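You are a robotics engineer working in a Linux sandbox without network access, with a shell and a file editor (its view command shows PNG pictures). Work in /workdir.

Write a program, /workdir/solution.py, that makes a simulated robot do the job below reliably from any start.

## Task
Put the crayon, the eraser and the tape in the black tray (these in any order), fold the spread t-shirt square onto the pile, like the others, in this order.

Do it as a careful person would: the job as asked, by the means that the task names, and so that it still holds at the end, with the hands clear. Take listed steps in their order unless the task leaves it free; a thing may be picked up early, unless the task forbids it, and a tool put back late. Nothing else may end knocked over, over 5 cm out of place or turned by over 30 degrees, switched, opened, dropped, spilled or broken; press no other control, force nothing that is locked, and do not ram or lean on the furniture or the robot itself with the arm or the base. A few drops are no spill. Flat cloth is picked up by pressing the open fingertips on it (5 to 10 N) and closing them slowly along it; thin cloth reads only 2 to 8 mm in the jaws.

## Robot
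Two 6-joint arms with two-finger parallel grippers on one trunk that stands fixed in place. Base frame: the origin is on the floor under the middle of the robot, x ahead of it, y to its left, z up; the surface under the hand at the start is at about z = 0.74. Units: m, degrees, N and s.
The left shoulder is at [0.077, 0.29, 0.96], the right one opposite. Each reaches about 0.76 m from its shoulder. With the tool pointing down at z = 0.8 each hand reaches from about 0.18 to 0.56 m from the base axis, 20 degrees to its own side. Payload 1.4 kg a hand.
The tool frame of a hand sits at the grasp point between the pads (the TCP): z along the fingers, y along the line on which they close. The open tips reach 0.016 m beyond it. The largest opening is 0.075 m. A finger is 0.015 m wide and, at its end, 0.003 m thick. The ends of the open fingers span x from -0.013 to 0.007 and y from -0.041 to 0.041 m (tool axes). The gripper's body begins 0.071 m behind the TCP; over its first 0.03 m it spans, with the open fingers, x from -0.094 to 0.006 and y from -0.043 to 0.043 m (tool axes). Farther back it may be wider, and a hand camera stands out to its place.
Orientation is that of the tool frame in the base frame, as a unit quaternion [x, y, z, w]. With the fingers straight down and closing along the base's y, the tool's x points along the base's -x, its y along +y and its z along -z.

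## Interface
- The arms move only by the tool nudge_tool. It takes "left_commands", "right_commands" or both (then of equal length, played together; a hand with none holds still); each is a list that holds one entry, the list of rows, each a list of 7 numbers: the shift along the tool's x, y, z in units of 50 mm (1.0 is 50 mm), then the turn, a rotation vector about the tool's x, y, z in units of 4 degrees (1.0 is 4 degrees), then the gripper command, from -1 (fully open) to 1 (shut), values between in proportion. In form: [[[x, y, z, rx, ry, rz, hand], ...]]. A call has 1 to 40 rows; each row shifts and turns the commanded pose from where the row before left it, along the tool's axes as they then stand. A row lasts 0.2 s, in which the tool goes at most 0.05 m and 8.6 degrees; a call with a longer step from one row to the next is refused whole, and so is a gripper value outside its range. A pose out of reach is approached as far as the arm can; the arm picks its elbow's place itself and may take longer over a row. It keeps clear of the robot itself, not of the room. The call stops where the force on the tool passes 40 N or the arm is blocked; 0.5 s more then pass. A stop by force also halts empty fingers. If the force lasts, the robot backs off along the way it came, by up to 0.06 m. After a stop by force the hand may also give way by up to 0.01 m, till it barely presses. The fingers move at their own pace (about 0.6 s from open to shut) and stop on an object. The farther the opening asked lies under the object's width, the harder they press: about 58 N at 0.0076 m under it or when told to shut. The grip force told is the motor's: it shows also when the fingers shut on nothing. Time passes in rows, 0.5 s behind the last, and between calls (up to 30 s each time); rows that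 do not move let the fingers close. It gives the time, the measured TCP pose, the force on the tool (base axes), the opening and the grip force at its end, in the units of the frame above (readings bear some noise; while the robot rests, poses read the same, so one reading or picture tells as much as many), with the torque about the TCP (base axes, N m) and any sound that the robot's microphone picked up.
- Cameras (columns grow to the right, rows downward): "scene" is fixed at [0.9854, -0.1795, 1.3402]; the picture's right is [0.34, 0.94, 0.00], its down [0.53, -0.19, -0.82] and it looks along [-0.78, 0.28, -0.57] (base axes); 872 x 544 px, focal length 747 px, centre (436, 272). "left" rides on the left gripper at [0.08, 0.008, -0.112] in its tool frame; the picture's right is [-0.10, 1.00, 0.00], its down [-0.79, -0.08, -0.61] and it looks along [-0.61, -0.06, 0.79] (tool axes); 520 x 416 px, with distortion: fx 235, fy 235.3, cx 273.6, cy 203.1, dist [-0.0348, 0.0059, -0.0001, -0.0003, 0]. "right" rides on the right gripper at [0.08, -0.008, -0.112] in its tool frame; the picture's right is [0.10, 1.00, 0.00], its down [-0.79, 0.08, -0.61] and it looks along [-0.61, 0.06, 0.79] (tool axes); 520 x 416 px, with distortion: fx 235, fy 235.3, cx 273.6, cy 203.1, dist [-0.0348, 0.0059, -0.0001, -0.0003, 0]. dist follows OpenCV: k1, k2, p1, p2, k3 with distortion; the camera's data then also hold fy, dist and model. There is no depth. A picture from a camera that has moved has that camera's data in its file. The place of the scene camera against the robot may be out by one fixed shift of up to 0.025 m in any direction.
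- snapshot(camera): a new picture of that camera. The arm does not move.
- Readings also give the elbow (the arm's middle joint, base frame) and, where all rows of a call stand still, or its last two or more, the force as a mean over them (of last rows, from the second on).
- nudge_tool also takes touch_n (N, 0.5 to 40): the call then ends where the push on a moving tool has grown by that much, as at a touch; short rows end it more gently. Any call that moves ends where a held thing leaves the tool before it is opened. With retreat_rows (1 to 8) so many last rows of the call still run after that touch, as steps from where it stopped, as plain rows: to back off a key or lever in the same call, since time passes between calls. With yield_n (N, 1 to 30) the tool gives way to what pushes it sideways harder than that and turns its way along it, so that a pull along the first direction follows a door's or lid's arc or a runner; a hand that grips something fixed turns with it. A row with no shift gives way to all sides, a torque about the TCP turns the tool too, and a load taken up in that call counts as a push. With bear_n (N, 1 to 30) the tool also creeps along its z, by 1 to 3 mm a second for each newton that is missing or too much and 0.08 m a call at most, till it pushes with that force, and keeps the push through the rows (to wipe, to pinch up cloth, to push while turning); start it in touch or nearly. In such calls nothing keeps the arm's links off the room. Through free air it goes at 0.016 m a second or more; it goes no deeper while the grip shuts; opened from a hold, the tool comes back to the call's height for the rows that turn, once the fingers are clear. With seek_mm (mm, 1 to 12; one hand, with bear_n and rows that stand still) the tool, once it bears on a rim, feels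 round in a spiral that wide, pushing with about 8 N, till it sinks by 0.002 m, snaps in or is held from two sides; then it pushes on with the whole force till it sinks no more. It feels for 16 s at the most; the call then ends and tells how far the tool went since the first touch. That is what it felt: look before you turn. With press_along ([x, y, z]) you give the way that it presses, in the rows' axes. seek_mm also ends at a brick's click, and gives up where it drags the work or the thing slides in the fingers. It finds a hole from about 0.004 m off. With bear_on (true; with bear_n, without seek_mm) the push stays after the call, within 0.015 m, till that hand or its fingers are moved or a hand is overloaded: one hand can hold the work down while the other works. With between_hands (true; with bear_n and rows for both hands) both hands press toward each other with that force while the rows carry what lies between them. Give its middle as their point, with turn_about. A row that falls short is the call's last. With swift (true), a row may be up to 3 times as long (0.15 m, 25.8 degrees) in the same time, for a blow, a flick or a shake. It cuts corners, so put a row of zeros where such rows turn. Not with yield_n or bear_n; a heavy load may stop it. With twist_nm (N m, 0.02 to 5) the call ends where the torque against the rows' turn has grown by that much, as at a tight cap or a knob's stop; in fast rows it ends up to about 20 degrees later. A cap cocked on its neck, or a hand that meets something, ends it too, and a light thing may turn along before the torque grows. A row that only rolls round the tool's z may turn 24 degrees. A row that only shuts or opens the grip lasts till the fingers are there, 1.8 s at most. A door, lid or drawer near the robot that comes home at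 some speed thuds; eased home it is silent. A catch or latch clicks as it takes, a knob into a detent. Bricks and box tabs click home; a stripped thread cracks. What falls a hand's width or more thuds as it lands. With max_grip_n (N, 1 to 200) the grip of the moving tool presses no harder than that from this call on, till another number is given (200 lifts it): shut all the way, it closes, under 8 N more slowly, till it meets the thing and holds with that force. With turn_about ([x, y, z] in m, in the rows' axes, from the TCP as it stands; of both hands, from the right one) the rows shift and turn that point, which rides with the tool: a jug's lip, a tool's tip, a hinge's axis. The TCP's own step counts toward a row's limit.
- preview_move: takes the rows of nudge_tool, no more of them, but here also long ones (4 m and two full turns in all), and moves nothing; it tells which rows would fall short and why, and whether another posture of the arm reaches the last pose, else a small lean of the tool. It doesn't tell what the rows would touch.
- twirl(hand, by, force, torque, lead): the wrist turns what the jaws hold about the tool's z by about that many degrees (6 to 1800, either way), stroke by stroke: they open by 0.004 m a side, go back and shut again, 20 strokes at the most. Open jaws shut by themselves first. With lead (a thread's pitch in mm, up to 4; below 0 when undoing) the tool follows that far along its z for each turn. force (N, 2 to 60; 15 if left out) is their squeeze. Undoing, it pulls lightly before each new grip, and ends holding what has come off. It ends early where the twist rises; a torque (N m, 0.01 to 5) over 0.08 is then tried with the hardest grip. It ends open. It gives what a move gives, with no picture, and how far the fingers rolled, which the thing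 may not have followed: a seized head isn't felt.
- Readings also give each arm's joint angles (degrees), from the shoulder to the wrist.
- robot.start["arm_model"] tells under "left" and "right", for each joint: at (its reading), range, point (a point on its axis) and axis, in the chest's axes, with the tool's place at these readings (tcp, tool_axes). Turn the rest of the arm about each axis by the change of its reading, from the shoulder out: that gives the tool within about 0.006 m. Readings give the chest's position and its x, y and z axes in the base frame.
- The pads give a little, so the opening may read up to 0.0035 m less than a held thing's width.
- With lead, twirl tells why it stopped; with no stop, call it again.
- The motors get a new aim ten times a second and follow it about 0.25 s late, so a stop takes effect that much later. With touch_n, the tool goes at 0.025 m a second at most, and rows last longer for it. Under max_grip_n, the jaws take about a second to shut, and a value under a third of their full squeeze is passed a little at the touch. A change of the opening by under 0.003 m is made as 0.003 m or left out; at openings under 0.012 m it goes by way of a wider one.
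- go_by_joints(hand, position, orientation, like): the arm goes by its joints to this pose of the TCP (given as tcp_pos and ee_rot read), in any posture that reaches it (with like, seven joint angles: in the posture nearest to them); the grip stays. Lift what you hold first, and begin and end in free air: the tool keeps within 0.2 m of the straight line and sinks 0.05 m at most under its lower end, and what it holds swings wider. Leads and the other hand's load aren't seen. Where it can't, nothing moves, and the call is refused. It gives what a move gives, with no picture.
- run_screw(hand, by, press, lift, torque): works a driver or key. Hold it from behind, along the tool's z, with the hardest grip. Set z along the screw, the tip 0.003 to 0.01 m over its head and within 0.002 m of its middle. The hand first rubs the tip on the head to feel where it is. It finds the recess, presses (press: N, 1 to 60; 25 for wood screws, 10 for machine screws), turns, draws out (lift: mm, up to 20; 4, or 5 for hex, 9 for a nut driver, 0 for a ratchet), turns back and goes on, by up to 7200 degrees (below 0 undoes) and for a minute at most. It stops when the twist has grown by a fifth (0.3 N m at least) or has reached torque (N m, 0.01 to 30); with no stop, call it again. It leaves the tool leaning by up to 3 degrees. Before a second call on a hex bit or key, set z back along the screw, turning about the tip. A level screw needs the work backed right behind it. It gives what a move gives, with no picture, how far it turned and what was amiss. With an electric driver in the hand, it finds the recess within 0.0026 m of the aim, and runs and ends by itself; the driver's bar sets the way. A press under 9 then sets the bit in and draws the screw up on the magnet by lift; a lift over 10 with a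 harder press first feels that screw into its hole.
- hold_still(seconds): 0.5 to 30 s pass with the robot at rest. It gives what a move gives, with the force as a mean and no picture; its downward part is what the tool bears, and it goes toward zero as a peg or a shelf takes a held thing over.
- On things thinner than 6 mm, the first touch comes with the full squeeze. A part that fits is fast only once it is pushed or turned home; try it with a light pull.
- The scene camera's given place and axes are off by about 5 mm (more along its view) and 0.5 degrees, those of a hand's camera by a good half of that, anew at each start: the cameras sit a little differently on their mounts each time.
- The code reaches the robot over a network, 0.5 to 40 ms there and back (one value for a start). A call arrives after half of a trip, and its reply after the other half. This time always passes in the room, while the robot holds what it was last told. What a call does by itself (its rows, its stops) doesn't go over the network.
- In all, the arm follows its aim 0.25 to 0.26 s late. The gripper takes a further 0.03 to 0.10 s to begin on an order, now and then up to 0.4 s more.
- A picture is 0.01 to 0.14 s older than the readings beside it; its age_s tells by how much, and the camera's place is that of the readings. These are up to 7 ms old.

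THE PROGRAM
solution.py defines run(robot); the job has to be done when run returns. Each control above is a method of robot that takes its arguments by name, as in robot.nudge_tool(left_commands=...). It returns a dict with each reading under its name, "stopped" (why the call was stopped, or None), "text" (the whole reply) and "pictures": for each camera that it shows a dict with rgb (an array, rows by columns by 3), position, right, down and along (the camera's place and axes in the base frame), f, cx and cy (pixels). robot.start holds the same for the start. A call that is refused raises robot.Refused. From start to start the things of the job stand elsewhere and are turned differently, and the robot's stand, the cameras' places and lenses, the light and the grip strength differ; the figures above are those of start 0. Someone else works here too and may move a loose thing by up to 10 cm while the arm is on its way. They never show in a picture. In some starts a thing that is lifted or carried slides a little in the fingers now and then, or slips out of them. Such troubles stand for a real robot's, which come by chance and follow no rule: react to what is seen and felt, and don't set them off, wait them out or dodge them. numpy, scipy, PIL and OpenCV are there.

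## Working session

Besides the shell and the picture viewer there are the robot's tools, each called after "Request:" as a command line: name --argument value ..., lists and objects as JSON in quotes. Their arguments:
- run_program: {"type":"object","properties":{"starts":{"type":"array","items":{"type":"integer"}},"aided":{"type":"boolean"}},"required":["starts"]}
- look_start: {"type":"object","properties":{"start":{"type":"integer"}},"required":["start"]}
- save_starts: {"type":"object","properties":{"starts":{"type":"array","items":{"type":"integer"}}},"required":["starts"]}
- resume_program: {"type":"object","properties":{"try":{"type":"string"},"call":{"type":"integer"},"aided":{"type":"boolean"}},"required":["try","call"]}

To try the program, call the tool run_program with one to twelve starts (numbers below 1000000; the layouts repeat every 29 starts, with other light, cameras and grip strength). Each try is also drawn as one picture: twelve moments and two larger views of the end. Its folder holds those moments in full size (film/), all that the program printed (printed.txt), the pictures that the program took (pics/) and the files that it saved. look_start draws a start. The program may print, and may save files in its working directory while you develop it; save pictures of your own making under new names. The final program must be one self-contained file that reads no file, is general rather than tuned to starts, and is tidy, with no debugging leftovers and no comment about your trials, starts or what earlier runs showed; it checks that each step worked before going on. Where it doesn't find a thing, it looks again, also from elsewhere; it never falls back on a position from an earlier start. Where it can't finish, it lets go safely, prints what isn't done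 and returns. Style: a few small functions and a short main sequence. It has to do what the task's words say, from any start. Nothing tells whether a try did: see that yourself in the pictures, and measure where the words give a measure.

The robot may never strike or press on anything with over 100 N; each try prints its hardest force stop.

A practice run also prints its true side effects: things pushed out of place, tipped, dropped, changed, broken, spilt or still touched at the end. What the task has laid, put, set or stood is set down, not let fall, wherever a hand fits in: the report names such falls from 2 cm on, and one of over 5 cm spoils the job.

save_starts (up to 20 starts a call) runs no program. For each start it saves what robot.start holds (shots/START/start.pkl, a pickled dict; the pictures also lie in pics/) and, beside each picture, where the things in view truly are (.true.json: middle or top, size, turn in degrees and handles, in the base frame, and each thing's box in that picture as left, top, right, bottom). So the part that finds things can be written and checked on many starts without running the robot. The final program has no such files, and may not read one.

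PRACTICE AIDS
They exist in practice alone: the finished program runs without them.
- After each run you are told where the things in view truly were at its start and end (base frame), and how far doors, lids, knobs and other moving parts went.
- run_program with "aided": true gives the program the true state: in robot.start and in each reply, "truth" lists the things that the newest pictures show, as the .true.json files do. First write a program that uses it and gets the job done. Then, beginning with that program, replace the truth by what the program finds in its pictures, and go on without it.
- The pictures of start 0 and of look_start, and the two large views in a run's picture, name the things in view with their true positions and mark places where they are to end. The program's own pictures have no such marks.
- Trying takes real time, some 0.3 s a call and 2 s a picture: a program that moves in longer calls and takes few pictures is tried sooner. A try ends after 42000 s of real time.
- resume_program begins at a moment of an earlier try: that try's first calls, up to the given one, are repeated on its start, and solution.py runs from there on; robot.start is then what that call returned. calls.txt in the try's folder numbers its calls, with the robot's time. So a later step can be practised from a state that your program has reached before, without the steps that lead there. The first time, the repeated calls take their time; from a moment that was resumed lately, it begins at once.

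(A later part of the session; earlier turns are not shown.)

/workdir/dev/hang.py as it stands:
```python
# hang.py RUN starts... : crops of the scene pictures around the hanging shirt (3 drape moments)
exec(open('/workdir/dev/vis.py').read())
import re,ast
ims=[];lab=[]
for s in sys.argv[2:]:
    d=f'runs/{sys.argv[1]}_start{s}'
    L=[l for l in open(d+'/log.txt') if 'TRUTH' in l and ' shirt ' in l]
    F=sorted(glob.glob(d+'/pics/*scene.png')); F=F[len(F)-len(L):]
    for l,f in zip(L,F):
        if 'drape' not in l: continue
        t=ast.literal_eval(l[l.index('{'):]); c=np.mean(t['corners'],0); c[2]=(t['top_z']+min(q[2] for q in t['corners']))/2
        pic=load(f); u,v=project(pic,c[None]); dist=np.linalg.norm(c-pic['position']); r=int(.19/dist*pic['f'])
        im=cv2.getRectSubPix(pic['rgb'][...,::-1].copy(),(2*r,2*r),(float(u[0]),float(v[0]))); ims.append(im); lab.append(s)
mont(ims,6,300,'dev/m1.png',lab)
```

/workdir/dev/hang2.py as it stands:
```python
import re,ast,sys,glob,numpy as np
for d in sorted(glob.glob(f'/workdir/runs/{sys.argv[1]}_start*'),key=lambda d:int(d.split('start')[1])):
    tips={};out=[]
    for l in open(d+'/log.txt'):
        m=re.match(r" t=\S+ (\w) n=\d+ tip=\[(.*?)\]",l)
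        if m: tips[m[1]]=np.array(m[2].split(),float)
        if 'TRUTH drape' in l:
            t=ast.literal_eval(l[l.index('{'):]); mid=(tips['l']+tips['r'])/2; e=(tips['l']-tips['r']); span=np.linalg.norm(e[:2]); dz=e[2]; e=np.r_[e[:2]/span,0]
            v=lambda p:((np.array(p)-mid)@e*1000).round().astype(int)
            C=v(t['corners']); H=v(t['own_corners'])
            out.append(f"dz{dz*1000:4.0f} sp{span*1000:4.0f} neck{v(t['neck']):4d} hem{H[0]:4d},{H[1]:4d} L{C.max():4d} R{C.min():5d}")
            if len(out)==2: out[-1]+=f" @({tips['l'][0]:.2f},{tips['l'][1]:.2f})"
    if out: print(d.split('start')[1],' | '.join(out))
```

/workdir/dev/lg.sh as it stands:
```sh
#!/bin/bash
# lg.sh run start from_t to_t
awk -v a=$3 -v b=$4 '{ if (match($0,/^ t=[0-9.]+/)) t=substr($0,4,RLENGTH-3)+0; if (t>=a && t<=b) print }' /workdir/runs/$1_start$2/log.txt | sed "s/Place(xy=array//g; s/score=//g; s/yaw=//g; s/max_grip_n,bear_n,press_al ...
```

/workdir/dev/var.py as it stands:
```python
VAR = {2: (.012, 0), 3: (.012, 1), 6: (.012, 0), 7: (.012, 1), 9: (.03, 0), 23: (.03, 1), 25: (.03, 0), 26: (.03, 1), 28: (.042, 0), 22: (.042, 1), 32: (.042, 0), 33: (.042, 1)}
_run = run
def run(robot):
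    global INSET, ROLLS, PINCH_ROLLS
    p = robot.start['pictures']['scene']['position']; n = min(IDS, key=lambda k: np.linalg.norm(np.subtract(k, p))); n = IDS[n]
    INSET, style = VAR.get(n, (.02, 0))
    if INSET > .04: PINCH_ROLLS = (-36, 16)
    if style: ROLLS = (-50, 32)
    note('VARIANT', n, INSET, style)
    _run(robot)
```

Request:
run_program --starts '[2,3,6,7,9,23,25,26,28,22,32,33]' --aided true

```text
start 2: the program ran to its end; ended at 90 s after 54 calls; force stops 0; side effects: crew pile was pushed out of place; picture: runs/019_start2/film.png
truly, at the start (base frame, m): crayon middle [0.397, 0.247, 0.748], turned -67.0 degrees; black tray top [0.622, 0.237, 0.744], turned -59.0 degrees; eraser middle [0.427, 0.073, 0.748], turned -82.0 degrees; tape middle [0.501, 0.099, 0.749], turned -68.0 degrees; orange t-shirt middle [0.504, -0.17, 0.742], its own corners (two of the hem, then the upper outer ends) [[0.244, 0.012, 0.742], [0.244, -0.352, 0.743], [0.631, -0.445, 0.743], [0.631, 0.104, 0.743]], the middle of its top edge [0.728, -0.17, 0.742], 100% lying open; tray middle [0.622, 0.237, 0.754], turned -59.0 degrees; folded orange t-shirt middle [0.382, -0.486, 0.771], turned -89.0 degrees; folded orange t-shirt middle [0.379, -0.483, 0.75], turned -91.0 degrees
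truly, at the end (base frame, m): crayon middle [0.397, 0.247, 0.748], turned -67.0 degrees; black tray top [0.622, 0.237, 0.744], turned -59.0 degrees; eraser middle [0.426, 0.097, 0.748], turned -55.0 degrees; tape middle [0.501, 0.099, 0.749], turned -68.0 degrees; orange t-shirt middle [0.459, -0.031, 0.748], its own corners (two of the hem, then the upper outer ends) [[0.222, 0.038, 0.742], [0.207, -0.017, 0.742], [0.554, 0.011, 0.741], [0.579, -0.098, 0.744]], the middle of its top edge [0.669, -0.052, 0.742], 48% lying open; folded orange t-shirt middle [0.378, -0.306, 0.771], turned -85.0 degrees; folded orange t-shirt middle [0.38, -0.307, 0.75], turned -86.0 degrees; tray middle [0.622, 0.237, 0.754], turned -59.0 degrees
Not done: folding the t-shirt neatly onto the pile (the t-shirt could not be pinched up)

start 3: the program ran to its end; ended at 112 s after 80 calls; force stops 0; side effects: none; picture: runs/019_start3/film.png
truly, at the start (base frame, m): crayon middle [0.444, 0.253, 0.748], turned -62.0 degrees; black tray top [0.601, 0.337, 0.744], turned -87.0 degrees; eraser middle [0.284, 0.27, 0.748], turned -165.0 degrees; tape middle [0.521, 0.226, 0.749], turned -116.0 degrees; orange t-shirt middle [0.504, -0.07, 0.742], its own corners (two of the hem, then the upper outer ends) [[0.244, 0.112, 0.742], [0.244, -0.252, 0.743], [0.631, -0.345, 0.743], [0.631, 0.204, 0.743]], the middle of its top edge [0.728, -0.07, 0.742], 100% lying open; folded orange t-shirt middle [0.382, -0.386, 0.771], turned -89.0 degrees; folded orange t-shirt middle [0.379, -0.383, 0.75], turned -91.0 degrees; tray middle [0.601, 0.337, 0.754], turned -87.0 degrees
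truly, at the end (base frame, m): crayon middle [0.444, 0.253, 0.748], turned -62.0 degrees; black tray top [0.601, 0.337, 0.744], turned -87.0 degrees; eraser middle [0.284, 0.27, 0.748], turned -165.0 degrees; tape middle [0.521, 0.226, 0.749], turned -116.0 degrees; orange t-shirt middle [0.365, -0.41, 0.795], its own corners (two of the hem, then the upper outer ends) [[0.474, -0.351, 0.796], [0.451, -0.51, 0.777], [0.408, -0.417, 0.786], [0.45, -0.425, 0.785]], the middle of its top edge [0.48, -0.437, 0.783], 29% lying open; folded orange t-shirt middle [0.376, -0.394, 0.771], turned -91.0 degrees; folded orange t-shirt middle [0.373, -0.396, 0.75], turned -91.0 degrees; tray middle [0.601, 0.337, 0.754], turned -87.0 degrees

start 6: the program ran to its end; ended at 145 s after 97 calls; force stops 1, the hardest at 40 N; side effects: none; picture: runs/019_start6/film.png
truly, at the start (base frame, m): crayon middle [0.307, 0.223, 0.748], turned -25.0 degrees; black tray top [0.545, 0.253, 0.744], turned -60.0 degrees; eraser middle [0.306, 0.106, 0.748], turned -91.0 degrees; tape middle [0.43, 0.089, 0.749], turned -108.0 degrees; orange t-shirt middle [0.454, -0.17, 0.742], its own corners (two of the hem, then the upper outer ends) [[0.194, 0.012, 0.742], [0.194, -0.352, 0.743], [0.581, -0.444, 0.743], [0.581, 0.104, 0.743]], the middle of its top edge [0.678, -0.17, 0.742], 100% lying open; tray middle [0.545, 0.253, 0.754], turned -60.0 degrees; folded orange t-shirt middle [0.333, -0.486, 0.771], turned -89.0 degrees; folded orange t-shirt middle [0.33, -0.482, 0.75], turned -91.0 degrees
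truly, at the end (base frame, m): crayon middle [0.307, 0.223, 0.748], turned -25.0 degrees; black tray top [0.545, 0.253, 0.744], turned -60.0 degrees; eraser middle [0.306, 0.106, 0.748], turned -91.0 degrees; tape middle [0.43, 0.1, 0.749], turned -111.0 degrees; orange t-shirt middle [0.348, -0.481, 0.792], its own corners (two of the hem, then the upper outer ends) [[0.465, -0.403, 0.779], [0.433, -0.602, 0.799], [0.412, -0.473, 0.791], [0.424, -0.488, 0.799]], the middle of its top edge [0.467, -0.471, 0.777], 31% lying open; folded orange t-shirt middle [0.344, -0.504, 0.771], turned -93.0 degrees; folded orange t-shirt middle [0.346, -0.488, 0.75], turned -93.0 degrees; tray middle [0.545, 0.253, 0.754], turned -60.0 degrees
Not done: folding the t-shirt neatly onto the pile (it lies on the pile, but not square)

start 7: the program ran to its end; ended at 131 s after 89 calls; force stops 0; side effects: none; picture: runs/019_start7/film.png
truly, at the start (base frame, m): crayon middle [0.289, 0.051, 0.748], turned -62.0 degrees; black tray top [0.44, 0.189, 0.744], turned -76.0 degrees; eraser middle [0.3, 0.157, 0.748], turned -176.0 degrees; tape middle [0.41, 0.003, 0.749], turned -97.0 degrees; orange t-shirt middle [0.454, -0.22, 0.742], its own corners (two of the hem, then the upper outer ends) [[0.194, -0.038, 0.742], [0.194, -0.402, 0.743], [0.581, -0.495, 0.743], [0.581, 0.054, 0.743]], the middle of its top edge [0.678, -0.22, 0.742], 100% lying open; tray middle [0.44, 0.189, 0.754], turned -76.0 degrees; folded orange t-shirt middle [0.332, -0.536, 0.771], turned -89.0 degrees; folded orange t-shirt middle [0.329, -0.533, 0.75], turned -91.0 degrees
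truly, at the end (base frame, m): crayon middle [0.289, 0.051, 0.748], turned -62.0 degrees; black tray top [0.44, 0.189, 0.744], turned -76.0 degrees; eraser middle [0.3, 0.157, 0.748], turned -176.0 degrees; tape middle [0.413, -0.007, 0.749], turned -106.0 degrees; orange t-shirt middle [0.322, -0.551, 0.793], its own corners (two of the hem, then the upper outer ends) [[0.429, -0.524, 0.79], [0.406, -0.654, 0.789], [0.395, -0.589, 0.79], [0.374, -0.576, 0.787]], the middle of its top edge [0.449, -0.536, 0.782], 30% lying open; folded orange t-shirt middle [0.324, -0.548, 0.771], turned -92.0 degrees; folded orange t-shirt middle [0.324, -0.551, 0.75], turned -92.0 degrees; tray middle [0.44, 0.189, 0.754], turned -76.0 degrees
Not done: folding the t-shirt neatly onto the pile (it lies on the pile, but not square)

start 9: the program ran to its end; ended at 80 s after 54 calls; force stops 0; side effects: crew pile was pushed out of place; picture: runs/019_start9/film.png
truly, at the start (base frame, m): crayon middle [0.402, 0.01, 0.748], turned -95.0 degrees; black tray top [0.565, 0.18, 0.744], turned -104.0 degrees; eraser middle [0.344, 0.108, 0.748], turned -92.0 degrees; tape middle [0.472, 0.018, 0.749], turned -65.0 degrees; orange t-shirt middle [0.554, -0.22, 0.742], its own corners (two of the hem, then the upper outer ends) [[0.294, -0.038, 0.742], [0.294, -0.402, 0.743], [0.681, -0.495, 0.743], [0.681, 0.054, 0.743]], the middle of its top edge [0.778, -0.22, 0.742], 100% lying open; tray middle [0.565, 0.18, 0.754], turned -104.0 degrees
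truly, at the end (base frame, m): crayon middle [0.407, 0.034, 0.748], turned -95.0 degrees; black tray top [0.565, 0.18, 0.744], turned -104.0 degrees; eraser middle [0.344, 0.108, 0.748], turned -92.0 degrees; tape middle [0.453, 0.025, 0.749], turned -62.0 degrees; orange t-shirt middle [0.498, -0.026, 0.75], its own corners (two of the hem, then the upper outer ends) [[0.285, 0.037, 0.742], [0.262, -0.046, 0.742], [0.596, 0.008, 0.741], [0.612, -0.092, 0.751]], the middle of its top edge [0.695, -0.01, 0.742], 46% lying open; folded orange t-shirt middle [0.445, -0.314, 0.771], turned -90.0 degrees; folded orange t-shirt middle [0.444, -0.323, 0.75], turned -93.0 degrees; tray middle [0.565, 0.18, 0.754], turned -104.0 degrees
Not done: folding the t-shirt neatly onto the pile (the t-shirt could not be pinched up)

start 23: the program ran to its end; ended at 116 s after 80 calls; force stops 0; side effects: none; picture: runs/019_start23/film.png
truly, at the start (base frame, m): crayon middle [0.446, 0.103, 0.748], turned -91.0 degrees; black tray top [0.525, 0.223, 0.744], turned -95.0 degrees; eraser middle [0.275, 0.036, 0.748], turned 0.0 degrees; tape middle [0.391, 0.107, 0.749], turned -72.0 degrees; orange t-shirt middle [0.454, -0.17, 0.742], its own corners (two of the hem, then the upper outer ends) [[0.194, 0.012, 0.742], [0.194, -0.352, 0.743], [0.581, -0.445, 0.743], [0.581, 0.104, 0.743]], the middle of its top edge [0.678, -0.17, 0.742], 100% lying open; tray middle [0.525, 0.223, 0.754], turned -95.0 degrees
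truly, at the end (base frame, m): crayon middle [0.446, 0.103, 0.748], turned -91.0 degrees; black tray top [0.525, 0.223, 0.744], turned -95.0 degrees; eraser middle [0.277, 0.04, 0.748], turned -7.0 degrees; tape middle [0.391, 0.107, 0.749], turned -72.0 degrees; orange t-shirt middle [0.334, -0.504, 0.796], its own corners (two of the hem, then the upper outer ends) [[0.431, -0.493, 0.785], [0.434, -0.551, 0.788], [0.401, -0.484, 0.791], [0.386, -0.547, 0.804]], the middle of its top edge [0.454, -0.514, 0.783], 27% lying open; folded orange t-shirt middle [0.34, -0.489, 0.771], turned -91.0 degrees; folded orange t-shirt middle [0.339, -0.491, 0.75], turned -91.0 degrees; tray middle [0.525, 0.223, 0.754], turned -95.0 degrees
Not done: folding the t-shirt neatly onto the pile (it lies on the pile, but not square)

start 25: the program ran to its end; ended at 118 s after 83 calls; force stops 0; side effects: none; picture: runs/019_start25/film.png
truly, at the start (base frame, m): crayon middle [0.266, 0.076, 0.748], turned -107.0 degrees; black tray top [0.563, 0.236, 0.744], turned -126.0 degrees; eraser middle [0.378, 0.114, 0.748], turned -147.0 degrees; tape middle [0.484, 0.086, 0.749], turned -121.0 degrees; orange t-shirt middle [0.504, -0.17, 0.742], its own corners (two of the hem, then the upper outer ends) [[0.244, 0.012, 0.742], [0.244, -0.352, 0.743], [0.631, -0.445, 0.743], [0.631, 0.104, 0.743]], the middle of its top edge [0.728, -0.17, 0.742], 100% lying open; tray middle [0.563, 0.236, 0.754], turned -126.0 degrees; folded orange t-shirt middle [0.382, -0.486, 0.771], turned -89.0 degrees; folded orange t-shirt middle [0.379, -0.483, 0.75], turned -91.0 degrees
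truly, at the end (base frame, m): crayon middle [0.269, 0.083, 0.748], turned -108.0 degrees; black tray top [0.563, 0.236, 0.744], turned -126.0 degrees; eraser middle [0.378, 0.114, 0.748], turned -147.0 degrees; tape middle [0.484, 0.086, 0.749], turned -121.0 degrees; orange t-shirt middle [0.337, -0.465, 0.791], its own corners (two of the hem, then the upper outer ends) [[0.433, -0.447, 0.791], [0.411, -0.506, 0.786], [0.382, -0.436, 0.804], [0.412, -0.505, 0.796]], the middle of its top edge [0.46, -0.475, 0.783], 28% lying open; folded orange t-shirt middle [0.39, -0.464, 0.771], turned -91.0 degrees; folded orange t-shirt middle [0.391, -0.466, 0.75], turned -93.0 degrees; tray middle [0.563, 0.236, 0.754], turned -126.0 degrees

start 26: the program ran to its end; ended at 114 s after 80 calls; force stops 0; side effects: none; picture: runs/019_start26/film.png
truly, at the start (base frame, m): crayon middle [0.276, 0.189, 0.748], turned -170.0 degrees; black tray top [0.524, 0.296, 0.744], turned -79.0 degrees; eraser middle [0.374, 0.216, 0.748], turned -118.0 degrees; tape middle [0.435, 0.174, 0.749], turned -85.0 degrees; orange t-shirt middle [0.454, -0.07, 0.742], its own corners (two of the hem, then the upper outer ends) [[0.194, 0.112, 0.742], [0.194, -0.252, 0.743], [0.581, -0.345, 0.743], [0.581, 0.204, 0.743]], the middle of its top edge [0.678, -0.07, 0.742], 100% lying open; tray middle [0.524, 0.296, 0.754], turned -79.0 degrees; folded orange t-shirt middle [0.332, -0.386, 0.771], turned -89.0 degrees; folded orange t-shirt middle [0.329, -0.383, 0.75], turned -91.0 degrees
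truly, at the end (base frame, m): crayon middle [0.276, 0.189, 0.748], turned -170.0 degrees; black tray top [0.524, 0.296, 0.744], turned -79.0 degrees; eraser middle [0.374, 0.216, 0.748], turned -118.0 degrees; tape middle [0.435, 0.174, 0.749], turned -85.0 degrees; orange t-shirt middle [0.329, -0.403, 0.797], its own corners (two of the hem, then the upper outer ends) [[0.449, -0.359, 0.777], [0.402, -0.464, 0.792], [0.388, -0.398, 0.795], [0.41, -0.429, 0.79]], the middle of its top edge [0.44, -0.43, 0.775], 27% lying open; folded orange t-shirt middle [0.317, -0.391, 0.771], turned -92.0 degrees; folded orange t-shirt middle [0.318, -0.394, 0.75], turned -92.0 degrees; tray middle [0.524, 0.296, 0.754], turned -79.0 degrees
Not done: folding the t-shirt neatly onto the pile (it lies on the pile, but not square)

start 28: the program ran to its end; ended at 113 s after 80 calls; force stops 0; side effects: none; picture: runs/019_start28/film.png
truly, at the start (base frame, m): crayon middle [0.349, 0.055, 0.748], turned -115.0 degrees; black tray top [0.608, 0.173, 0.744], turned -91.0 degrees; eraser middle [0.465, 0.046, 0.748], turned -84.0 degrees; tape middle [0.533, 0.052, 0.749], turned -93.0 degrees; orange t-shirt middle [0.504, -0.22, 0.742], its own corners (two of the hem, then the upper outer ends) [[0.244, -0.038, 0.742], [0.244, -0.402, 0.743], [0.631, -0.495, 0.743], [0.631, 0.054, 0.743]], the middle of its top edge [0.728, -0.22, 0.742], 100% lying open; tray middle [0.608, 0.173, 0.754], turned -91.0 degrees
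truly, at the end (base frame, m): crayon middle [0.351, 0.072, 0.748], turned -117.0 degrees; black tray top [0.608, 0.173, 0.744], turned -91.0 degrees; eraser middle [0.465, 0.047, 0.748], turned -86.0 degrees; tape middle [0.533, 0.052, 0.749], turned -93.0 degrees; orange t-shirt middle [0.372, -0.506, 0.796], its own corners (two of the hem, then the upper outer ends) [[0.462, -0.5, 0.785], [0.47, -0.547, 0.788], [0.422, -0.484, 0.798], [0.453, -0.533, 0.808]], the middle of its top edge [0.484, -0.517, 0.783], 26% lying open; folded orange t-shirt middle [0.408, -0.518, 0.771], turned -91.0 degrees; folded orange t-shirt middle [0.406, -0.517, 0.75], turned -91.0 degrees; tray middle [0.608, 0.173, 0.754], turned -91.0 degrees

start 22: the program ran to its end; ended at 78 s after 56 calls; force stops 0; side effects: crew pile was pushed out of place; crew pile was pushed out of place; picture: runs/019_start22/film.png
truly, at the start (base frame, m): crayon middle [0.344, 0.019, 0.748], turned 147.0 degrees; black tray top [0.385, 0.151, 0.744], turned -99.0 degrees; eraser middle [0.454, 0.028, 0.748], turned -112.0 degrees; tape middle [0.486, -0.043, 0.749], turned -93.0 degrees; orange t-shirt middle [0.504, -0.27, 0.742], its own corners (two of the hem, then the upper outer ends) [[0.244, -0.088, 0.742], [0.244, -0.452, 0.743], [0.631, -0.545, 0.743], [0.631, 0.004, 0.743]], the middle of its top edge [0.728, -0.27, 0.742], 100% lying open; tray middle [0.385, 0.151, 0.754], turned -99.0 degrees; folded orange t-shirt middle [0.382, -0.586, 0.771], turned -89.0 degrees
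truly, at the end (base frame, m): crayon middle [0.344, 0.02, 0.748], turned 148.0 degrees; black tray top [0.385, 0.151, 0.744], turned -99.0 degrees; eraser middle [0.454, 0.028, 0.748], turned -112.0 degrees; orange t-shirt middle [0.49, -0.071, 0.751], its own corners (two of the hem, then the upper outer ends) [[0.233, -0.069, 0.742], [0.271, -0.053, 0.742], [0.604, -0.024, 0.741], [0.613, -0.099, 0.752]], the middle of its top edge [0.702, -0.047, 0.744], 49% lying open; tray middle [0.385, 0.151, 0.754], turned -99.0 degrees; folded orange t-shirt middle [0.402, -0.299, 0.75], turned -111.0 degrees; folded orange t-shirt middle [0.407, -0.252, 0.771], turned -107.0 degrees
Not done: folding the t-shirt neatly onto the pile (the t-shirt's sides did not fold under)

start 32: the program ran to its end; ended at 122 s after 86 calls; force stops 0; side effects: none; picture: runs/019_start32/film.png
truly, at the start (base frame, m): crayon middle [0.444, 0.253, 0.748], turned -62.0 degrees; black tray top [0.601, 0.337, 0.744], turned -87.0 degrees; eraser middle [0.284, 0.27, 0.748], turned -165.0 degrees; tape middle [0.521, 0.226, 0.749], turned -116.0 degrees; orange t-shirt middle [0.504, -0.07, 0.742], its own corners (two of the hem, then the upper outer ends) [[0.244, 0.112, 0.742], [0.244, -0.252, 0.743], [0.631, -0.345, 0.743], [0.631, 0.204, 0.743]], the middle of its top edge [0.728, -0.07, 0.742], 100% lying open; tray middle [0.601, 0.337, 0.754], turned -87.0 degrees; folded orange t-shirt middle [0.382, -0.386, 0.771], turned -89.0 degrees; folded orange t-shirt middle [0.379, -0.383, 0.75], turned -91.0 degrees
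truly, at the end (base frame, m): crayon middle [0.444, 0.253, 0.748], turned -62.0 degrees; black tray top [0.601, 0.337, 0.744], turned -87.0 degrees; eraser middle [0.284, 0.27, 0.748], turned -165.0 degrees; tape middle [0.521, 0.226, 0.749], turned -116.0 degrees; orange t-shirt middle [0.39, -0.47, 0.788], its own corners (two of the hem, then the upper outer ends) [[0.491, -0.371, 0.787], [0.492, -0.503, 0.753], [0.453, -0.472, 0.787], [0.461, -0.481, 0.801]], the middle of its top edge [0.494, -0.45, 0.773], 26% lying open; folded orange t-shirt middle [0.37, -0.409, 0.771], turned -104.0 degrees; folded orange t-shirt middle [0.362, -0.405, 0.75], turned -92.0 degrees; tray middle [0.601, 0.337, 0.754], turned -87.0 degrees
Not done: folding the t-shirt neatly onto the pile (it lies on the pile, but not square)

start 33: the program ran to its end; ended at 112 s after 80 calls; force stops 0; side effects: none; picture: runs/019_start33/film.png
truly, at the start (base frame, m): crayon middle [0.344, 0.127, 0.748], turned -107.0 degrees; black tray top [0.508, 0.267, 0.744], turned -81.0 degrees; eraser middle [0.313, 0.224, 0.748], turned 27.0 degrees; tape middle [0.453, 0.153, 0.749], turned -86.0 degrees; orange t-shirt middle [0.504, -0.12, 0.742], its own corners (two of the hem, then the upper outer ends) [[0.244, 0.062, 0.742], [0.244, -0.302, 0.743], [0.631, -0.395, 0.743], [0.631, 0.154, 0.743]], the middle of its top edge [0.728, -0.12, 0.742], 100% lying open; tray middle [0.508, 0.267, 0.754], turned -81.0 degrees; folded orange t-shirt middle [0.382, -0.436, 0.771], turned -89.0 degrees; folded orange t-shirt middle [0.379, -0.433, 0.75], turned -91.0 degrees
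truly, at the end (base frame, m): crayon middle [0.344, 0.127, 0.748], turned -107.0 degrees; black tray top [0.508, 0.267, 0.744], turned -81.0 degrees; eraser middle [0.313, 0.224, 0.748], turned 27.0 degrees; tape middle [0.453, 0.153, 0.749], turned -86.0 degrees; orange t-shirt middle [0.358, -0.44, 0.797], its own corners (two of the hem, then the upper outer ends) [[0.474, -0.413, 0.789], [0.439, -0.496, 0.791], [0.432, -0.461, 0.802], [0.415, -0.492, 0.816]], the middle of its top edge [0.477, -0.431, 0.785], 27% lying open; folded orange t-shirt middle [0.389, -0.437, 0.771], turned -94.0 degrees; folded orange t-shirt middle [0.386, -0.442, 0.75], turned -95.0 degrees; tray middle [0.508, 0.267, 0.754], turned -81.0 degrees
```

```bash
cd /workdir; grep -h VARIANT runs/019_start*/log.txt | tr '\n' ';'; echo; python3 dev/hang2.py 019; python3 dev/pile.py 019; python3 dev/end.py 019; cp dev/m1.png dev/m2.png; python3 dev/strip.py 019
```

```text
VARIANT 2 0.012 0;VARIANT 22 0.042 1;VARIANT 23 0.03 1;VARIANT 25 0.03 0;VARIANT 26 0.03 1;VARIANT 28 0.042 0;VARIANT 3 0.012 1;VARIANT 32 0.042 0;VARIANT 33 0.042 1;VARIANT 6 0.012 0;VARIANT 7 0.012 1;VARIANT 9 0.03 0;
3 dz   4 sp 175 neck -20 hem  62, -77 L 103 R -103 | dz   4 sp 163 neck -38 hem  52, -87 L  93 R -111 @(0.48,-0.23) | dz   3 sp 164 neck -25 hem  61, -98 L 114 R -126
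6 dz  -1 sp 168 neck  11 hem  70,-103 L  97 R -100 | dz  -1 sp 160 neck   2 hem  71,-116 L 104 R -125 @(0.45,-0.23) | dz   9 sp 152 neck  42 hem 109, -89 L 139 R -106
7 dz   0 sp 185 neck  46 hem  46, -75 L 100 R -120 | dz   6 sp 173 neck  43 hem  40, -85 L 102 R -126 @(0.45,-0.22) | dz   4 sp 162 neck  41 hem  51, -81 L 140 R -110
23 dz   2 sp 143 neck   6 hem  23, -29 L  90 R  -92 | dz   6 sp 144 neck   2 hem  21, -31 L  89 R  -92 @(0.45,-0.23) | dz   3 sp 143 neck   2 hem  21, -37 L 113 R -101
25 dz   3 sp 137 neck -12 hem  18, -50 L  92 R -105 | dz   9 sp 130 neck -23 hem   9, -55 L  90 R -113 @(0.47,-0.25) | dz   2 sp 122 neck  -5 hem  21, -40 L 115 R -109
26 dz   2 sp 141 neck  -6 hem  38, -39 L  89 R  -96 | dz   7 sp 139 neck -13 hem  39, -45 L  89 R -101 @(0.45,-0.24) | dz   8 sp 128 neck   5 hem  79, -32 L 133 R  -89
28 dz   6 sp  94 neck  -8 hem  23, -30 L  83 R  -82 | dz   7 sp  92 neck  -5 hem  18, -36 L  84 R  -81 @(0.49,-0.26) | dz   1 sp  84 neck  -2 hem  14, -33 L 119 R  -91
32 dz   2 sp 123 neck   5 hem  65, -64 L 106 R -102 | dz   4 sp 119 neck  -1 hem  63, -55 L 109 R  -98 @(0.49,-0.25) | dz   7 sp 115 neck  16 hem  93, -46 L 127 R -105
33 dz   3 sp 119 neck  20 hem  24, -46 L  96 R  -80 | dz   6 sp 117 neck   8 hem  18, -56 L  85 R  -93 @(0.48,-0.25) | dz   2 sp 111 neck  25 hem  43, -43 L 122 R -101
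t2 ['strip', 'stripn', 'pushed', 'pushedn', 'end', 'endn']
3 est err home (  2,-12, 0) pushed (  0, -9,-2) laid (  0,  1,-1) end (  0, -3,-1) | moved out ( -7, 86, 3) back (  1,-94,-5) | tip-pile [[6.0, -138.0], [2.0, 128.0]] near-hand -9 neck-hand 219
6 est err home (  1,  2, 2) pushed ( -2,  3, 3) laid (  6, 25, 0) end (  9, 27,-2) | moved out (  1,170,-2) back ( 10,-188,-3) | tip-pile [[-10.0, -122.0], [-5.0, 153.0]] near-hand -4 neck-hand 225
7 est err home (  2,-22, 0) pushed (  5,-11,-1) laid (  5, 19, 2) end ( 11,  6, 1) | moved out ( -6,233, 2) back ( -2,-245,-6) | tip-pile [[9.0, -136.0], [3.0, 122.0]] near-hand -16 neck-hand 217
t9 ['strip', 'stripn', 'pushed', 'pushedn', 'end', 'endn']
22 ['strip', 'stripn', 'pushed', 'pushedn', 'end', 'endn']
23 est err home (  4,-10, 0) pushed (  5, -5,-2) laid ( -9, -3,-3) end ( -8, -8,-4) | moved out (-10,184, 3) back ( 18,-187,-5) | tip-pile [[1.0, -134.0], [-10.0, 124.0]] near-hand -16 neck-hand 207
25 est err home (-26, 16, 3) pushed (-30, 10, 0) laid (-22,-16, 3) end (-30,-11, 0) | moved out ( 11,166,-2) back ( -3,-144, 0) | tip-pile [[-48.0, -120.0], [-38.0, 125.0]] near-hand -20 neck-hand 209
26 est err home (  0, -8, 0) pushed ( -0, -5,-1) laid ( 20, -1,-3) end ( 22, -6,-4) | moved out ( -7, 83, 3) back ( -8,-88,-6) | tip-pile [[-0.0, -136.0], [10.0, 130.0]] near-hand -6 neck-hand 216
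28 est err home ( -2, 14, 1) pushed ( -9, 10, 1) laid (-23, -2, 4) end (-27,  4, 1) | moved out (  7,218,-1) back ( 19,-200,-1) | tip-pile [[-25.0, -120.0], [-33.0, 127.0]] near-hand -25 neck-hand 196
32 est err home (  6,-18, 0) pushed (  5,-12,-2) laid (  5,-13,15) end ( 18,  5, 4) | moved out ( -8, 88, 3) back ( 10,-162, 9) | tip-pile [[9.0, -140.0], [10.0, 136.0]] near-hand -12 neck-hand 206
33 est err home (-14, -2, 5) pushed (-16, -1, 3) laid (-10,  2, 5) end (-13,  1, 4) | moved out (  7,124,-2) back (  0,-125,-3) | tip-pile [[-20.0, -128.0], [-25.0, 128.0]] near-hand -6 neck-hand 215
3 nearL,nearR,farL,farR [[-113, 86], [-131, -76], [103, 96], [86, -141]] neck [103, -42] own [[97, 44], [76, -114], [33, -22], [73, -30]] top 0.821
6 nearL,nearR,farL,farR [[-99, 122], [-116, -64], [113, 136], [84, -108]] neck [121, 40] own [[113, 106], [95, -92], [66, 35], [79, 21]] top 0.822
7 nearL,nearR,farL,farR [[-103, 98], [-120, -92], [107, 117], [85, -132]] neck [123, 15] own [[104, 28], [85, -103], [72, -39], [50, -27]] top 0.823
23 nearL,nearR,farL,farR [[-104, 84], [-111, -99], [110, 82], [97, -125]] neck [115, -23] own [[91, -2], [97, -60], [63, 7], [48, -56]] top 0.825
25 nearL,nearR,farL,farR [[-149, 95], [-168, -85], [63, 112], [58, -113]] neck [71, -10] own [[44, 18], [23, -42], [-7, 28], [24, -41]] top 0.817
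26 nearL,nearR,farL,farR [[-84, 88], [-108, -98], [129, 91], [120, -117]] neck [124, -35] own [[131, 37], [87, -69], [72, -4], [95, -35]] top 0.827
28 nearL,nearR,farL,farR [[-136, 99], [-155, -73], [73, 117], [80, -81]] neck [76, 2] own [[54, 18], [62, -29], [14, 34], [46, -15]] top 0.822
32 nearL,nearR,farL,farR [[-106, -14], [-35, -178], [79, 95], [165, -119]] neck [128, -5] own [[107, 69], [146, -64], [93, -38], [104, -43]] top 0.819
33 nearL,nearR,farL,farR [[-138, 88], [-128, -111], [76, 110], [87, -86]] neck [88, 14] own [[83, 30], [55, -54], [45, -20], [30, -53]] top 0.824
2 93/-96=187 84/-92=174 89/-87=174 93/-87=178 99/-86=183
3 95/-90=183 98/-93=189 95/-83=175 90/-95=183 92/-93=183
6 87/-96=181 84/-101=183 90/-101=189 86/-99=183 90/-98=186
7 89/-102=189 90/-104=192 87/-105=190 86/-104=187 86/-92=175
9 98/-92=187 89/-93=180 89/-102=189 93/-104=195 101/-104=202
22 98/-74=169 95/-89=181 98/-101=196 105/-102=205 0/0=-3
23 86/-99=183 90/-101=189 96/-99=193 96/-93=187 99/-86=183
25 89/-102=189 86/-104=187 80/-105=183 77/-108=183 83/-113=193
26 77/-111=186 77/-116=190 75/-120=193 72/-117=187 75/-111=184
28 107/-81=186 99/-72=169 89/-75=162 98/-75=171 114/-74=186
32 96/-92=186 99/-90=187 95/-92=184 92/-92=181 92/-96=186
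33 92/-116=205 87/-114=199 83/-114=195 77/-110=184 74/-108=180
```

View /workdir/dev/m2.png

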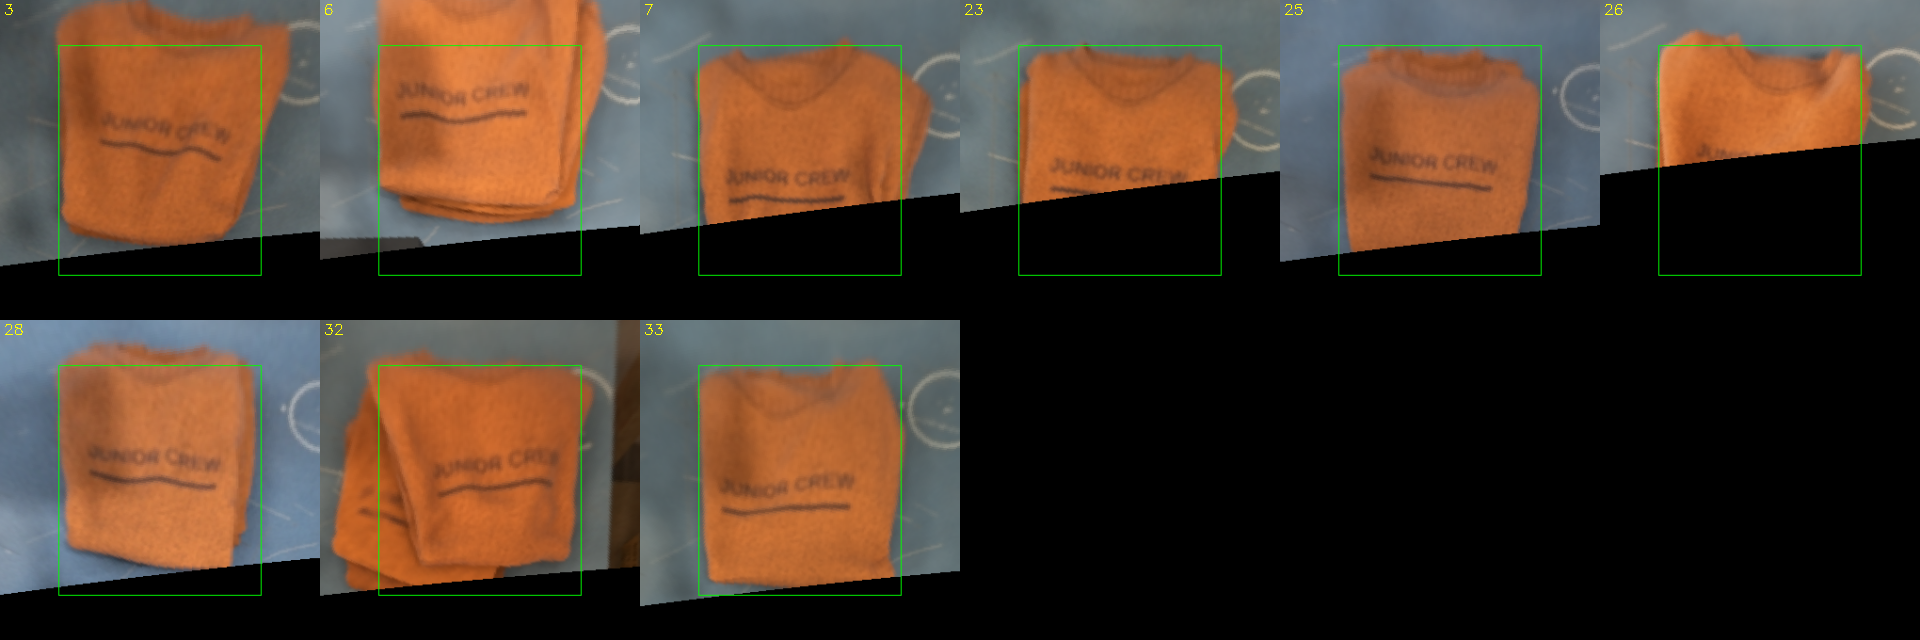

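View /workdir/dev/m1.png

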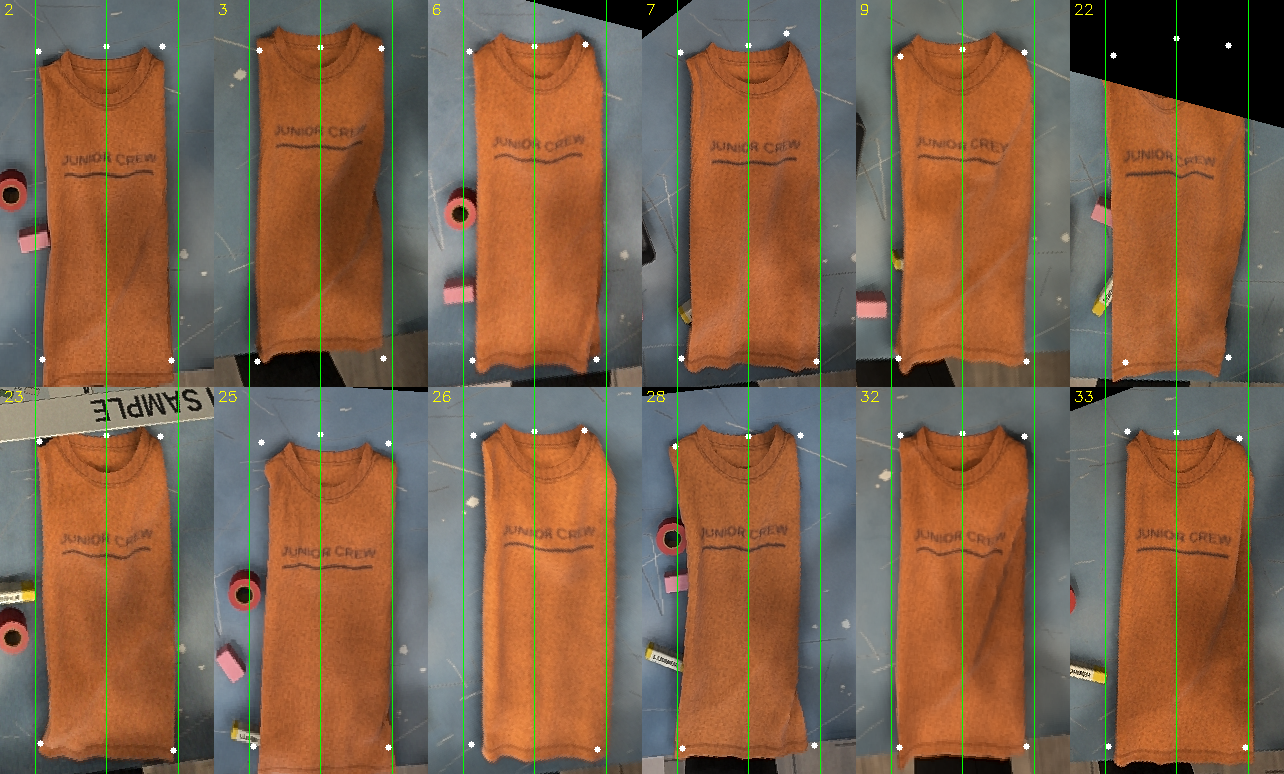

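```bash
cd /workdir; dev/lg.sh 019 32 68 100 170 | grep -v NOTE; echo; dev/lg.sh 019 22 36 66 170 | grep -v "NOTE stopped"; echo;  dev/lg.sh 019 6 86 145 150 | grep -v "NOTE stopped in row . (right hand): the force on the tool changed" | head -40
```

```text
 t=69.8 r n=5 tip=[ 0.4424 -0.0755 0.7524] err=[6.3 2.7 0.9] F=[3.1, -0.4, 9.3] op=0.0039 gf=58.2 B
 t=70.9 r n=1 tip=[ 0.4336 -0.0734 0.7537] err=[-8.8 2.1 1.4] F=[-4.1, 0.4, 8.4] op=0.0697 gf=0.1 
 t=72.3 r n=4 tip=[ 0.4368 -0.0823 0.7507] err=[4.5 2.2 7.7] F=[-2.2, -1.6, 23.2] op=0.0697 gf=0.0 
 t=76.3 r n=5 tip=[ 0.4392 -0.0835 0.751 ] err=[ 2.3 -1.1 0.2] F=[3.1, 0.3, 11.4] op=0.0056 gf=35.6 B
 t=82.8 l n=19 tip=[0.4348 0.0292 1.0465] err=[-8.9 6.5 -9.5] F=[-0.1, -0.3, -2.7] op=0.007 gf=31.2 
 t=82.8 r n=19 tip=[ 0.4253 -0.0931 1.0443] err=[ -6.7 -5.6 -11.7] F=[-0.4, 1.2, -2.8] op=0.0053 gf=35.5 
 TRUTH drape shirt {'corners': [[0.479, -0.138, 0.854], [0.498, 0.059, 0.843], [0.412, 0.076, 0.839], [0.377, -0.122, 0.824]], 'neck': [0.473, -0.03, 0.829], 'top_z': 1.0
 t=85.5 l n=10 tip=[ 0.4882 -0.2469 1.0573] err=[0.4 4. 1.3] F=[-0.1, 0.8, 1.5] op=0.0067 gf=30.5 
 t=85.5 r n=10 tip=[ 0.4917 -0.3656 1.0537] err=[ 1.9 -3.9 -2.3] F=[-3.5, 3.1, -1.9] op=0.0053 gf=34.7 
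 TRUTH drape shirt {'corners': [[0.468, -0.405, 0.835], [0.573, -0.401, 0.864], [0.55, -0.203, 0.864], [0.483, -0.197, 0.835]], 'neck': [0.54, -0.306, 0.847], 'top_z': 1.
 t=89.4 l n=16 tip=[ 0.2712 -0.2554 0.812 ] err=[ 8.4 -0.6 11. ] F=[-0.2, 5.4, 2.3] op=0.0064 gf=33.5 
 t=89.4 r n=16 tip=[ 0.2685 -0.3708 0.8053] err=[ 3.7 -5.2 4.3] F=[-1.7, 1.6, 0.9] op=0.0053 gf=34.4 
 TRUTH drape shirt {'corners': [[0.271, -0.397, 0.819], [0.463, -0.423, 0.773], [0.469, -0.191, 0.802], [0.268, -0.221, 0.809]], 'neck': [0.476, -0.302, 0.775], 'top_z': 
 t=90.3 l n=1 tip=[ 0.2673 -0.2549 0.8095] err=[-3.9 0.5 -2.5] F=[-0.3, 0.4, 1.9] op=0.0314 gf=0.0 
 t=90.3 r n=1 tip=[ 0.2679 -0.3715 0.8048] err=[-0.6 -0.8 -0.5] F=[0.9, -1.4, -0.2] op=0.0311 gf=0.1 
 t=91.5 l n=3 tip=[ 0.255 -0.2284 0.8631] err=[-3.9 2.6 -8.1] F=[1.6, -4.6, -1.3] op=0.0314 gf=0.0 
 t=91.5 r n=3 tip=[ 0.2523 -0.3842 0.8689] err=[-2.2 0.5 -1.1] F=[0.4, 0.0, -2.5] op=0.0311 gf=0.0 
 t=94.6 l n=13 tip=[0.2296 0.0752 0.9474] err=[-0.4 0.2 -2.6] F=[2.0, -2.5, 0.6] op=0.075 gf=0.0 
 t=97.3 r n=11 tip=[ 0.2523 -0.308 1.0643] err=[-1.1 0.2 -2.5] F=[2.1, -0.5, 1.3] op=0.075 gf=0.0 
neat [0.272 0.31 ] 0.7394 [-0.138 -0.134]
 TRUTH laid shirt {'corners': [[0.465, -0.421, 0.772], [0.47, -0.191, 0.802], [0.257, -0.218, 0.799], [0.258, -0.397, 0.779]], 'neck': [0.476, -0.302, 0.774], 'top_z': 0.
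 TRUTH laid pile [0.36, -0.247, 0.771] -113.0

 t=38.7 r n=16 tip=[ 0.3094 -0.6008 0.966 ] err=[-3.1 3.2 6.3] F=[-3.1, 4.4, -2.9] op=0.0747 gf=0.0 
search pile [ 0.324 -0.604] ([ 0.368, -0.584]), -3.0, 0.8106)
 TRUTH strip shirt {'corners': [[0.226, -0.142, 0.742], [0.694, -0.125, 0.766], [0.673, 0.047, 0.759], [0.213, 0.012, 0.752]], 'neck': [0.702, -0.047, 0.744], 'top_z': 0.
 TRUTH strip pile [0.382, -0.586, 0.771] -89.0
 t=43.1 r n=12 tip=[ 0.3606 -0.722 0.8289] err=[-0.2 -1.7 -2.1] F=[-3.7, 6.1, 0.5] op=0.0747 gf=0.0 
home in pile ([ 0.368, -0.584]), -3.0, 0.8106) ([ 0.382, -0.584]), -1.0, 0.8159)
 t=45.7 r n=4 tip=[ 0.3797 -0.7233 0.7837] err=[ 0.1 -2.8 -1.3] F=[-0.4, 1.9, 0.6] op=0.0747 gf=0.0 
 t=47.9 r n=6 tip=[ 0.3789 -0.7234 0.7529] err=[-0.7 -2.9 17.9] F=[-3.2, 4.3, -0.1] op=0.0747 gf=0.0 touch_n
 t=48.9 r n=2 tip=[ 0.3789 -0.7238 0.7541] err=[-0.7 -3.3 19.1] F=[-2.9, 5.0, 0.9] op=0.0747 gf=0.1 touch_n
 t=53.5 r n=20 tip=[ 0.3619 -0.439 0.7647] err=[-0.1 -2. -0.4] F=[-2.6, 1.9, 0.2] op=0.0747 gf=0.1 
 t=54.5 r n=2 tip=[ 0.3586 -0.4368 0.831 ] err=[-3.4 0.2 -4.1] F=[0.3, -0.7, -2.6] op=0.0747 gf=0.0 
 t=55.2 r n=1 tip=[ 0.3682 -0.4468 0.8336] err=[ 0.3 -0.8 2.6] F=[-2.6, 1.7, 0.9] op=0.0747 gf=0.1 
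home in pile ([ 0.3679, -0.3095]), 0, 0) ([ 0.3979, -0.3375]), -10.0, 0.4087)
 t=57.2 r n=1 tip=[ 0.3897 -0.4745 0.8344] err=[ 1.3 -0.9 3.4] F=[-3.6, 1.9, -0.2] op=0.0747 gf=0.0 
home in pile ([ 0.3979, -0.3375]), -10.0, 0.4087) ([ 0.3979, -0.3355]), -20.0, 0.7151)
 t=59.8 r n=4 tip=[ 0.3894 -0.4768 0.7909] err=[ 1.4 -0.2 5.9] F=[-0.1, 0.9, 1.8] op=0.0747 gf=0.1 
 t=62.6 r n=6 tip=[ 0.39 -0.4762 0.7453] err=[ 0.6 0.6 10.3] F=[2.6, -3.1, 2.4] op=0.0745 gf=0.0 touch_n
 t=63.7 r n=2 tip=[ 0.39 -0.4764 0.7452] err=[ 0.6 0.4 10.2] F=[1.1, -1.9, 1.0] op=0.0747 gf=0.1 touch_n
 t=65.8 r n=8 tip=[ 0.3642 -0.4389 0.7541] err=[ 2.2 -1.9 -2.1] F=[-3.9, 2.2, 1.4] op=0.0747 gf=0.0 

 t=86.7 r n=4 tip=[ 0.4146 -0.1174 0.7444] err=[ 0.3 -4. 1.4] F=[-0.9, -4.7, 12.5] op=0.0749 gf=0.0 
 t=91.6 r n=5 tip=[ 0.4066 -0.1158 0.7438] err=[-7.7 -2.4 0.8] F=[-3.5, -4.5, 12.1] op=0.0022 gf=36.6 B
 t=96.1 l n=10 tip=[0.4212 0.0481 1.0465] err=[-9.4 6.9 -9.5] F=[0.1, 0.1, -1.9] op=0.0058 gf=33.1 
 t=96.1 r n=10 tip=[ 0.4218 -0.1203 1.0476] err=[ 7.8 -3.9 -8.4] F=[-0.1, 0.6, -3.5] op=0.0022 gf=36.6 
 TRUTH drape shirt {'corners': [[0.48, -0.126, 0.852], [0.49, 0.061, 0.836], [0.394, 0.057, 0.844], [0.362, -0.136, 0.864]], 'neck': [0.453, -0.025, 0
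 t=98.8 l n=10 tip=[ 0.4489 -0.2271 1.0571] err=[0.3 0.6 1.1] F=[2.4, -6.7, 0.9] op=0.0056 gf=31.1 
 t=98.8 r n=10 tip=[ 0.4531 -0.3875 1.0583] err=[ 1.8 -1.3 2.3] F=[-2.6, 2.7, -3.1] op=0.0021 gf=35.8 
 TRUTH drape shirt {'corners': [[0.496, -0.416, 0.864], [0.527, -0.202, 0.847], [0.454, -0.203, 0.998], [0.401, -0.434, 0.87]], 'neck': [0.491, -0.304
 t=102.5 l n=16 tip=[ 0.2328 -0.2362 0.8136] err=[ 9.1 -4.6 12.6] F=[1.7, 0.4, 6.9] op=0.0051 gf=33.6 
 t=102.5 r n=16 tip=[ 0.2277 -0.3885 0.8043] err=[1.4 1.5 3.3] F=[1.7, 0.4, 0.3] op=0.0019 gf=34.6 
 TRUTH drape shirt {'corners': [[0.417, -0.425, 0.793], [0.445, -0.18, 0.785], [0.24, -0.198, 0.776], [0.224, -0.391, 0.794]], 'neck': [0.454, -0.278,
 t=103.4 l n=1 tip=[ 0.2267 -0.2344 0.8091] err=[-6.1 1.8 -4.5] F=[0.2, 1.2, 3.1] op=0.0302 gf=0.0 
 t=103.4 r n=1 tip=[ 0.2264 -0.389 0.8039] err=[0. 1.1 2.9] F=[1.5, -1.5, -0.1] op=0.0299 gf=0.1 
 t=104.5 l n=3 tip=[ 0.2233 -0.2065 0.8659] err=[-2.9 3.2 -4.7] F=[0.3, -2.0, -1.3] op=0.0301 gf=0.0 
 t=104.5 r n=3 tip=[ 0.2277 -0.4017 0.8709] err=[1.1 2.1 2.3] F=[0.7, 0.8, -1.7] op=0.0299 gf=0.1 
 t=107.5 l n=12 tip=[0.2174 0.075 0.949 ] err=[ 2.4 0. -1. ] F=[2.1, -2.7, 0.9] op=0.075 gf=0.0 
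 t=110.4 r n=12 tip=[ 0.3331 -0.31 1.0929] err=[ 1.1 -1.1 2.9] F=[-2.7, -0.6, -3.5] op=0.0749 gf=0.0 
neat [0.12 0.244] 0.7692 [ 0. -0.112]
 TRUTH laid shirt {'corners': [[0.418, -0.424, 0.792], [0.447, -0.18, 0.782], [0.235, -0.194, 0.786], [0.218, -0.38, 0.798]], 'neck': [0.455, -0.276, 
 TRUTH laid pile [0.334, -0.316, 0.771] -90.0
 t=114.3 r n=12 tip=[ 0.326 -0.1541 0.8546] err=[-0.7 0.3 3.6] F=[-2.0, -2.2, -0.6] op=0.0749 gf=0.0 
home in pile ([ 0.3321, -0.3088]), 2.0, 0.8326) ([ 0.3401, -0.2908]), 0.0, 0.8176)
 t=117.2 r n=6 tip=[ 0.3396 -0.1359 0.7881] err=[-0.4 0.4 3.1] F=[0.9, -0.8, 0.3] op=0.0749 gf=0.0 
 t=119.9 r n=6 tip=[ 0.3409 -0.1349 0.744 ] err=[0.8 1.5 9. ] F=[1.9, 2.8, 2.9] op=0.0748 gf=0.1 touch_n
 t=121.0 r n=1 tip=[ 0.341 -0.1351 0.744 ] err=[0.9 1.3 9. ] F=[2.6, 2.0, 2.1] op=0.0748 gf=0.0 touch_n
 t=124.6 r n=17 tip=[ 0.3386 -0.3509 0.7567] err=[10.6 3.6 1.7] F=[-3.1, 0.3, 4.4] op=0.0748 gf=0.1 
 NOTE stops so far: 1, the hardest at 40 N | stopped in row 16 (right hand): the force on the tool passed its limit at 40 N (the readings are from aft
 t=125.5 r n=2 tip=[ 0.3407 -0.3519 0.8288] err=[ 2.1 -1. 2.1] F=[-0.5, 0.2, -1.4] op=0.0749 gf=0.0 
 NOTE stops so far: 1, the hardest at 40 N
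 t=126.2 r n=1 tip=[ 0.3463 -0.3261 0.8536] err=[ 1.7 -0.1 2.6] F=[-2.7, -0.9, -1.0] op=0.0749 gf=0.2 
 NOTE stops so far: 1, the hardest at 40 N
home in pile ([ 0.3446, -0.4804]), 0, 0) ([ 0.3486, -0.4484]), 4.0, 0.7588)
 t=128.1 r n=1 tip=[ 0.3403 -0.2947 0.8538] err=[ 2.6 -0.4 2.8] F=[2.6, 0.0, 0.1] op=0.0749 gf=0.0 
 NOTE stops so far: 1, the hardest at 40 N
home in pile ([ 0.3486, -0.4484]), 4.0, 0.7588) ([ 0.3526, -0.4444]), 6.0, 0.8234)
 t=130.8 r n=5 tip=[ 0.3412 -0.286 0.7857] err=[-0.2 -0.7 0.7] F=[0.1, -0.2, 0.1] op=0.0749 gf=0.0 
 NOTE stops so far: 1, the hardest at 40 N
 t=133.5 r n=6 tip=[ 0.3408 -0.2864 0.742 ] err=[-0.6 -1. 7. ] F=[1.1, 1.6, 0.2] op=0.0749 gf=0.0 touch_n
 NOTE stops so far: 1, the hardest at 40 N | stopped in row 6 (right hand): the force on the tool changed by as much as was asked; the commanded pose 
 t=134.5 r n=1 tip=[ 0.3408 -0.2861 0.7419] err=[-0.6 -0.8 6.9] F=[0.9, 0.4, 1.9] op=0.0749 gf=0.0 touch_n
```

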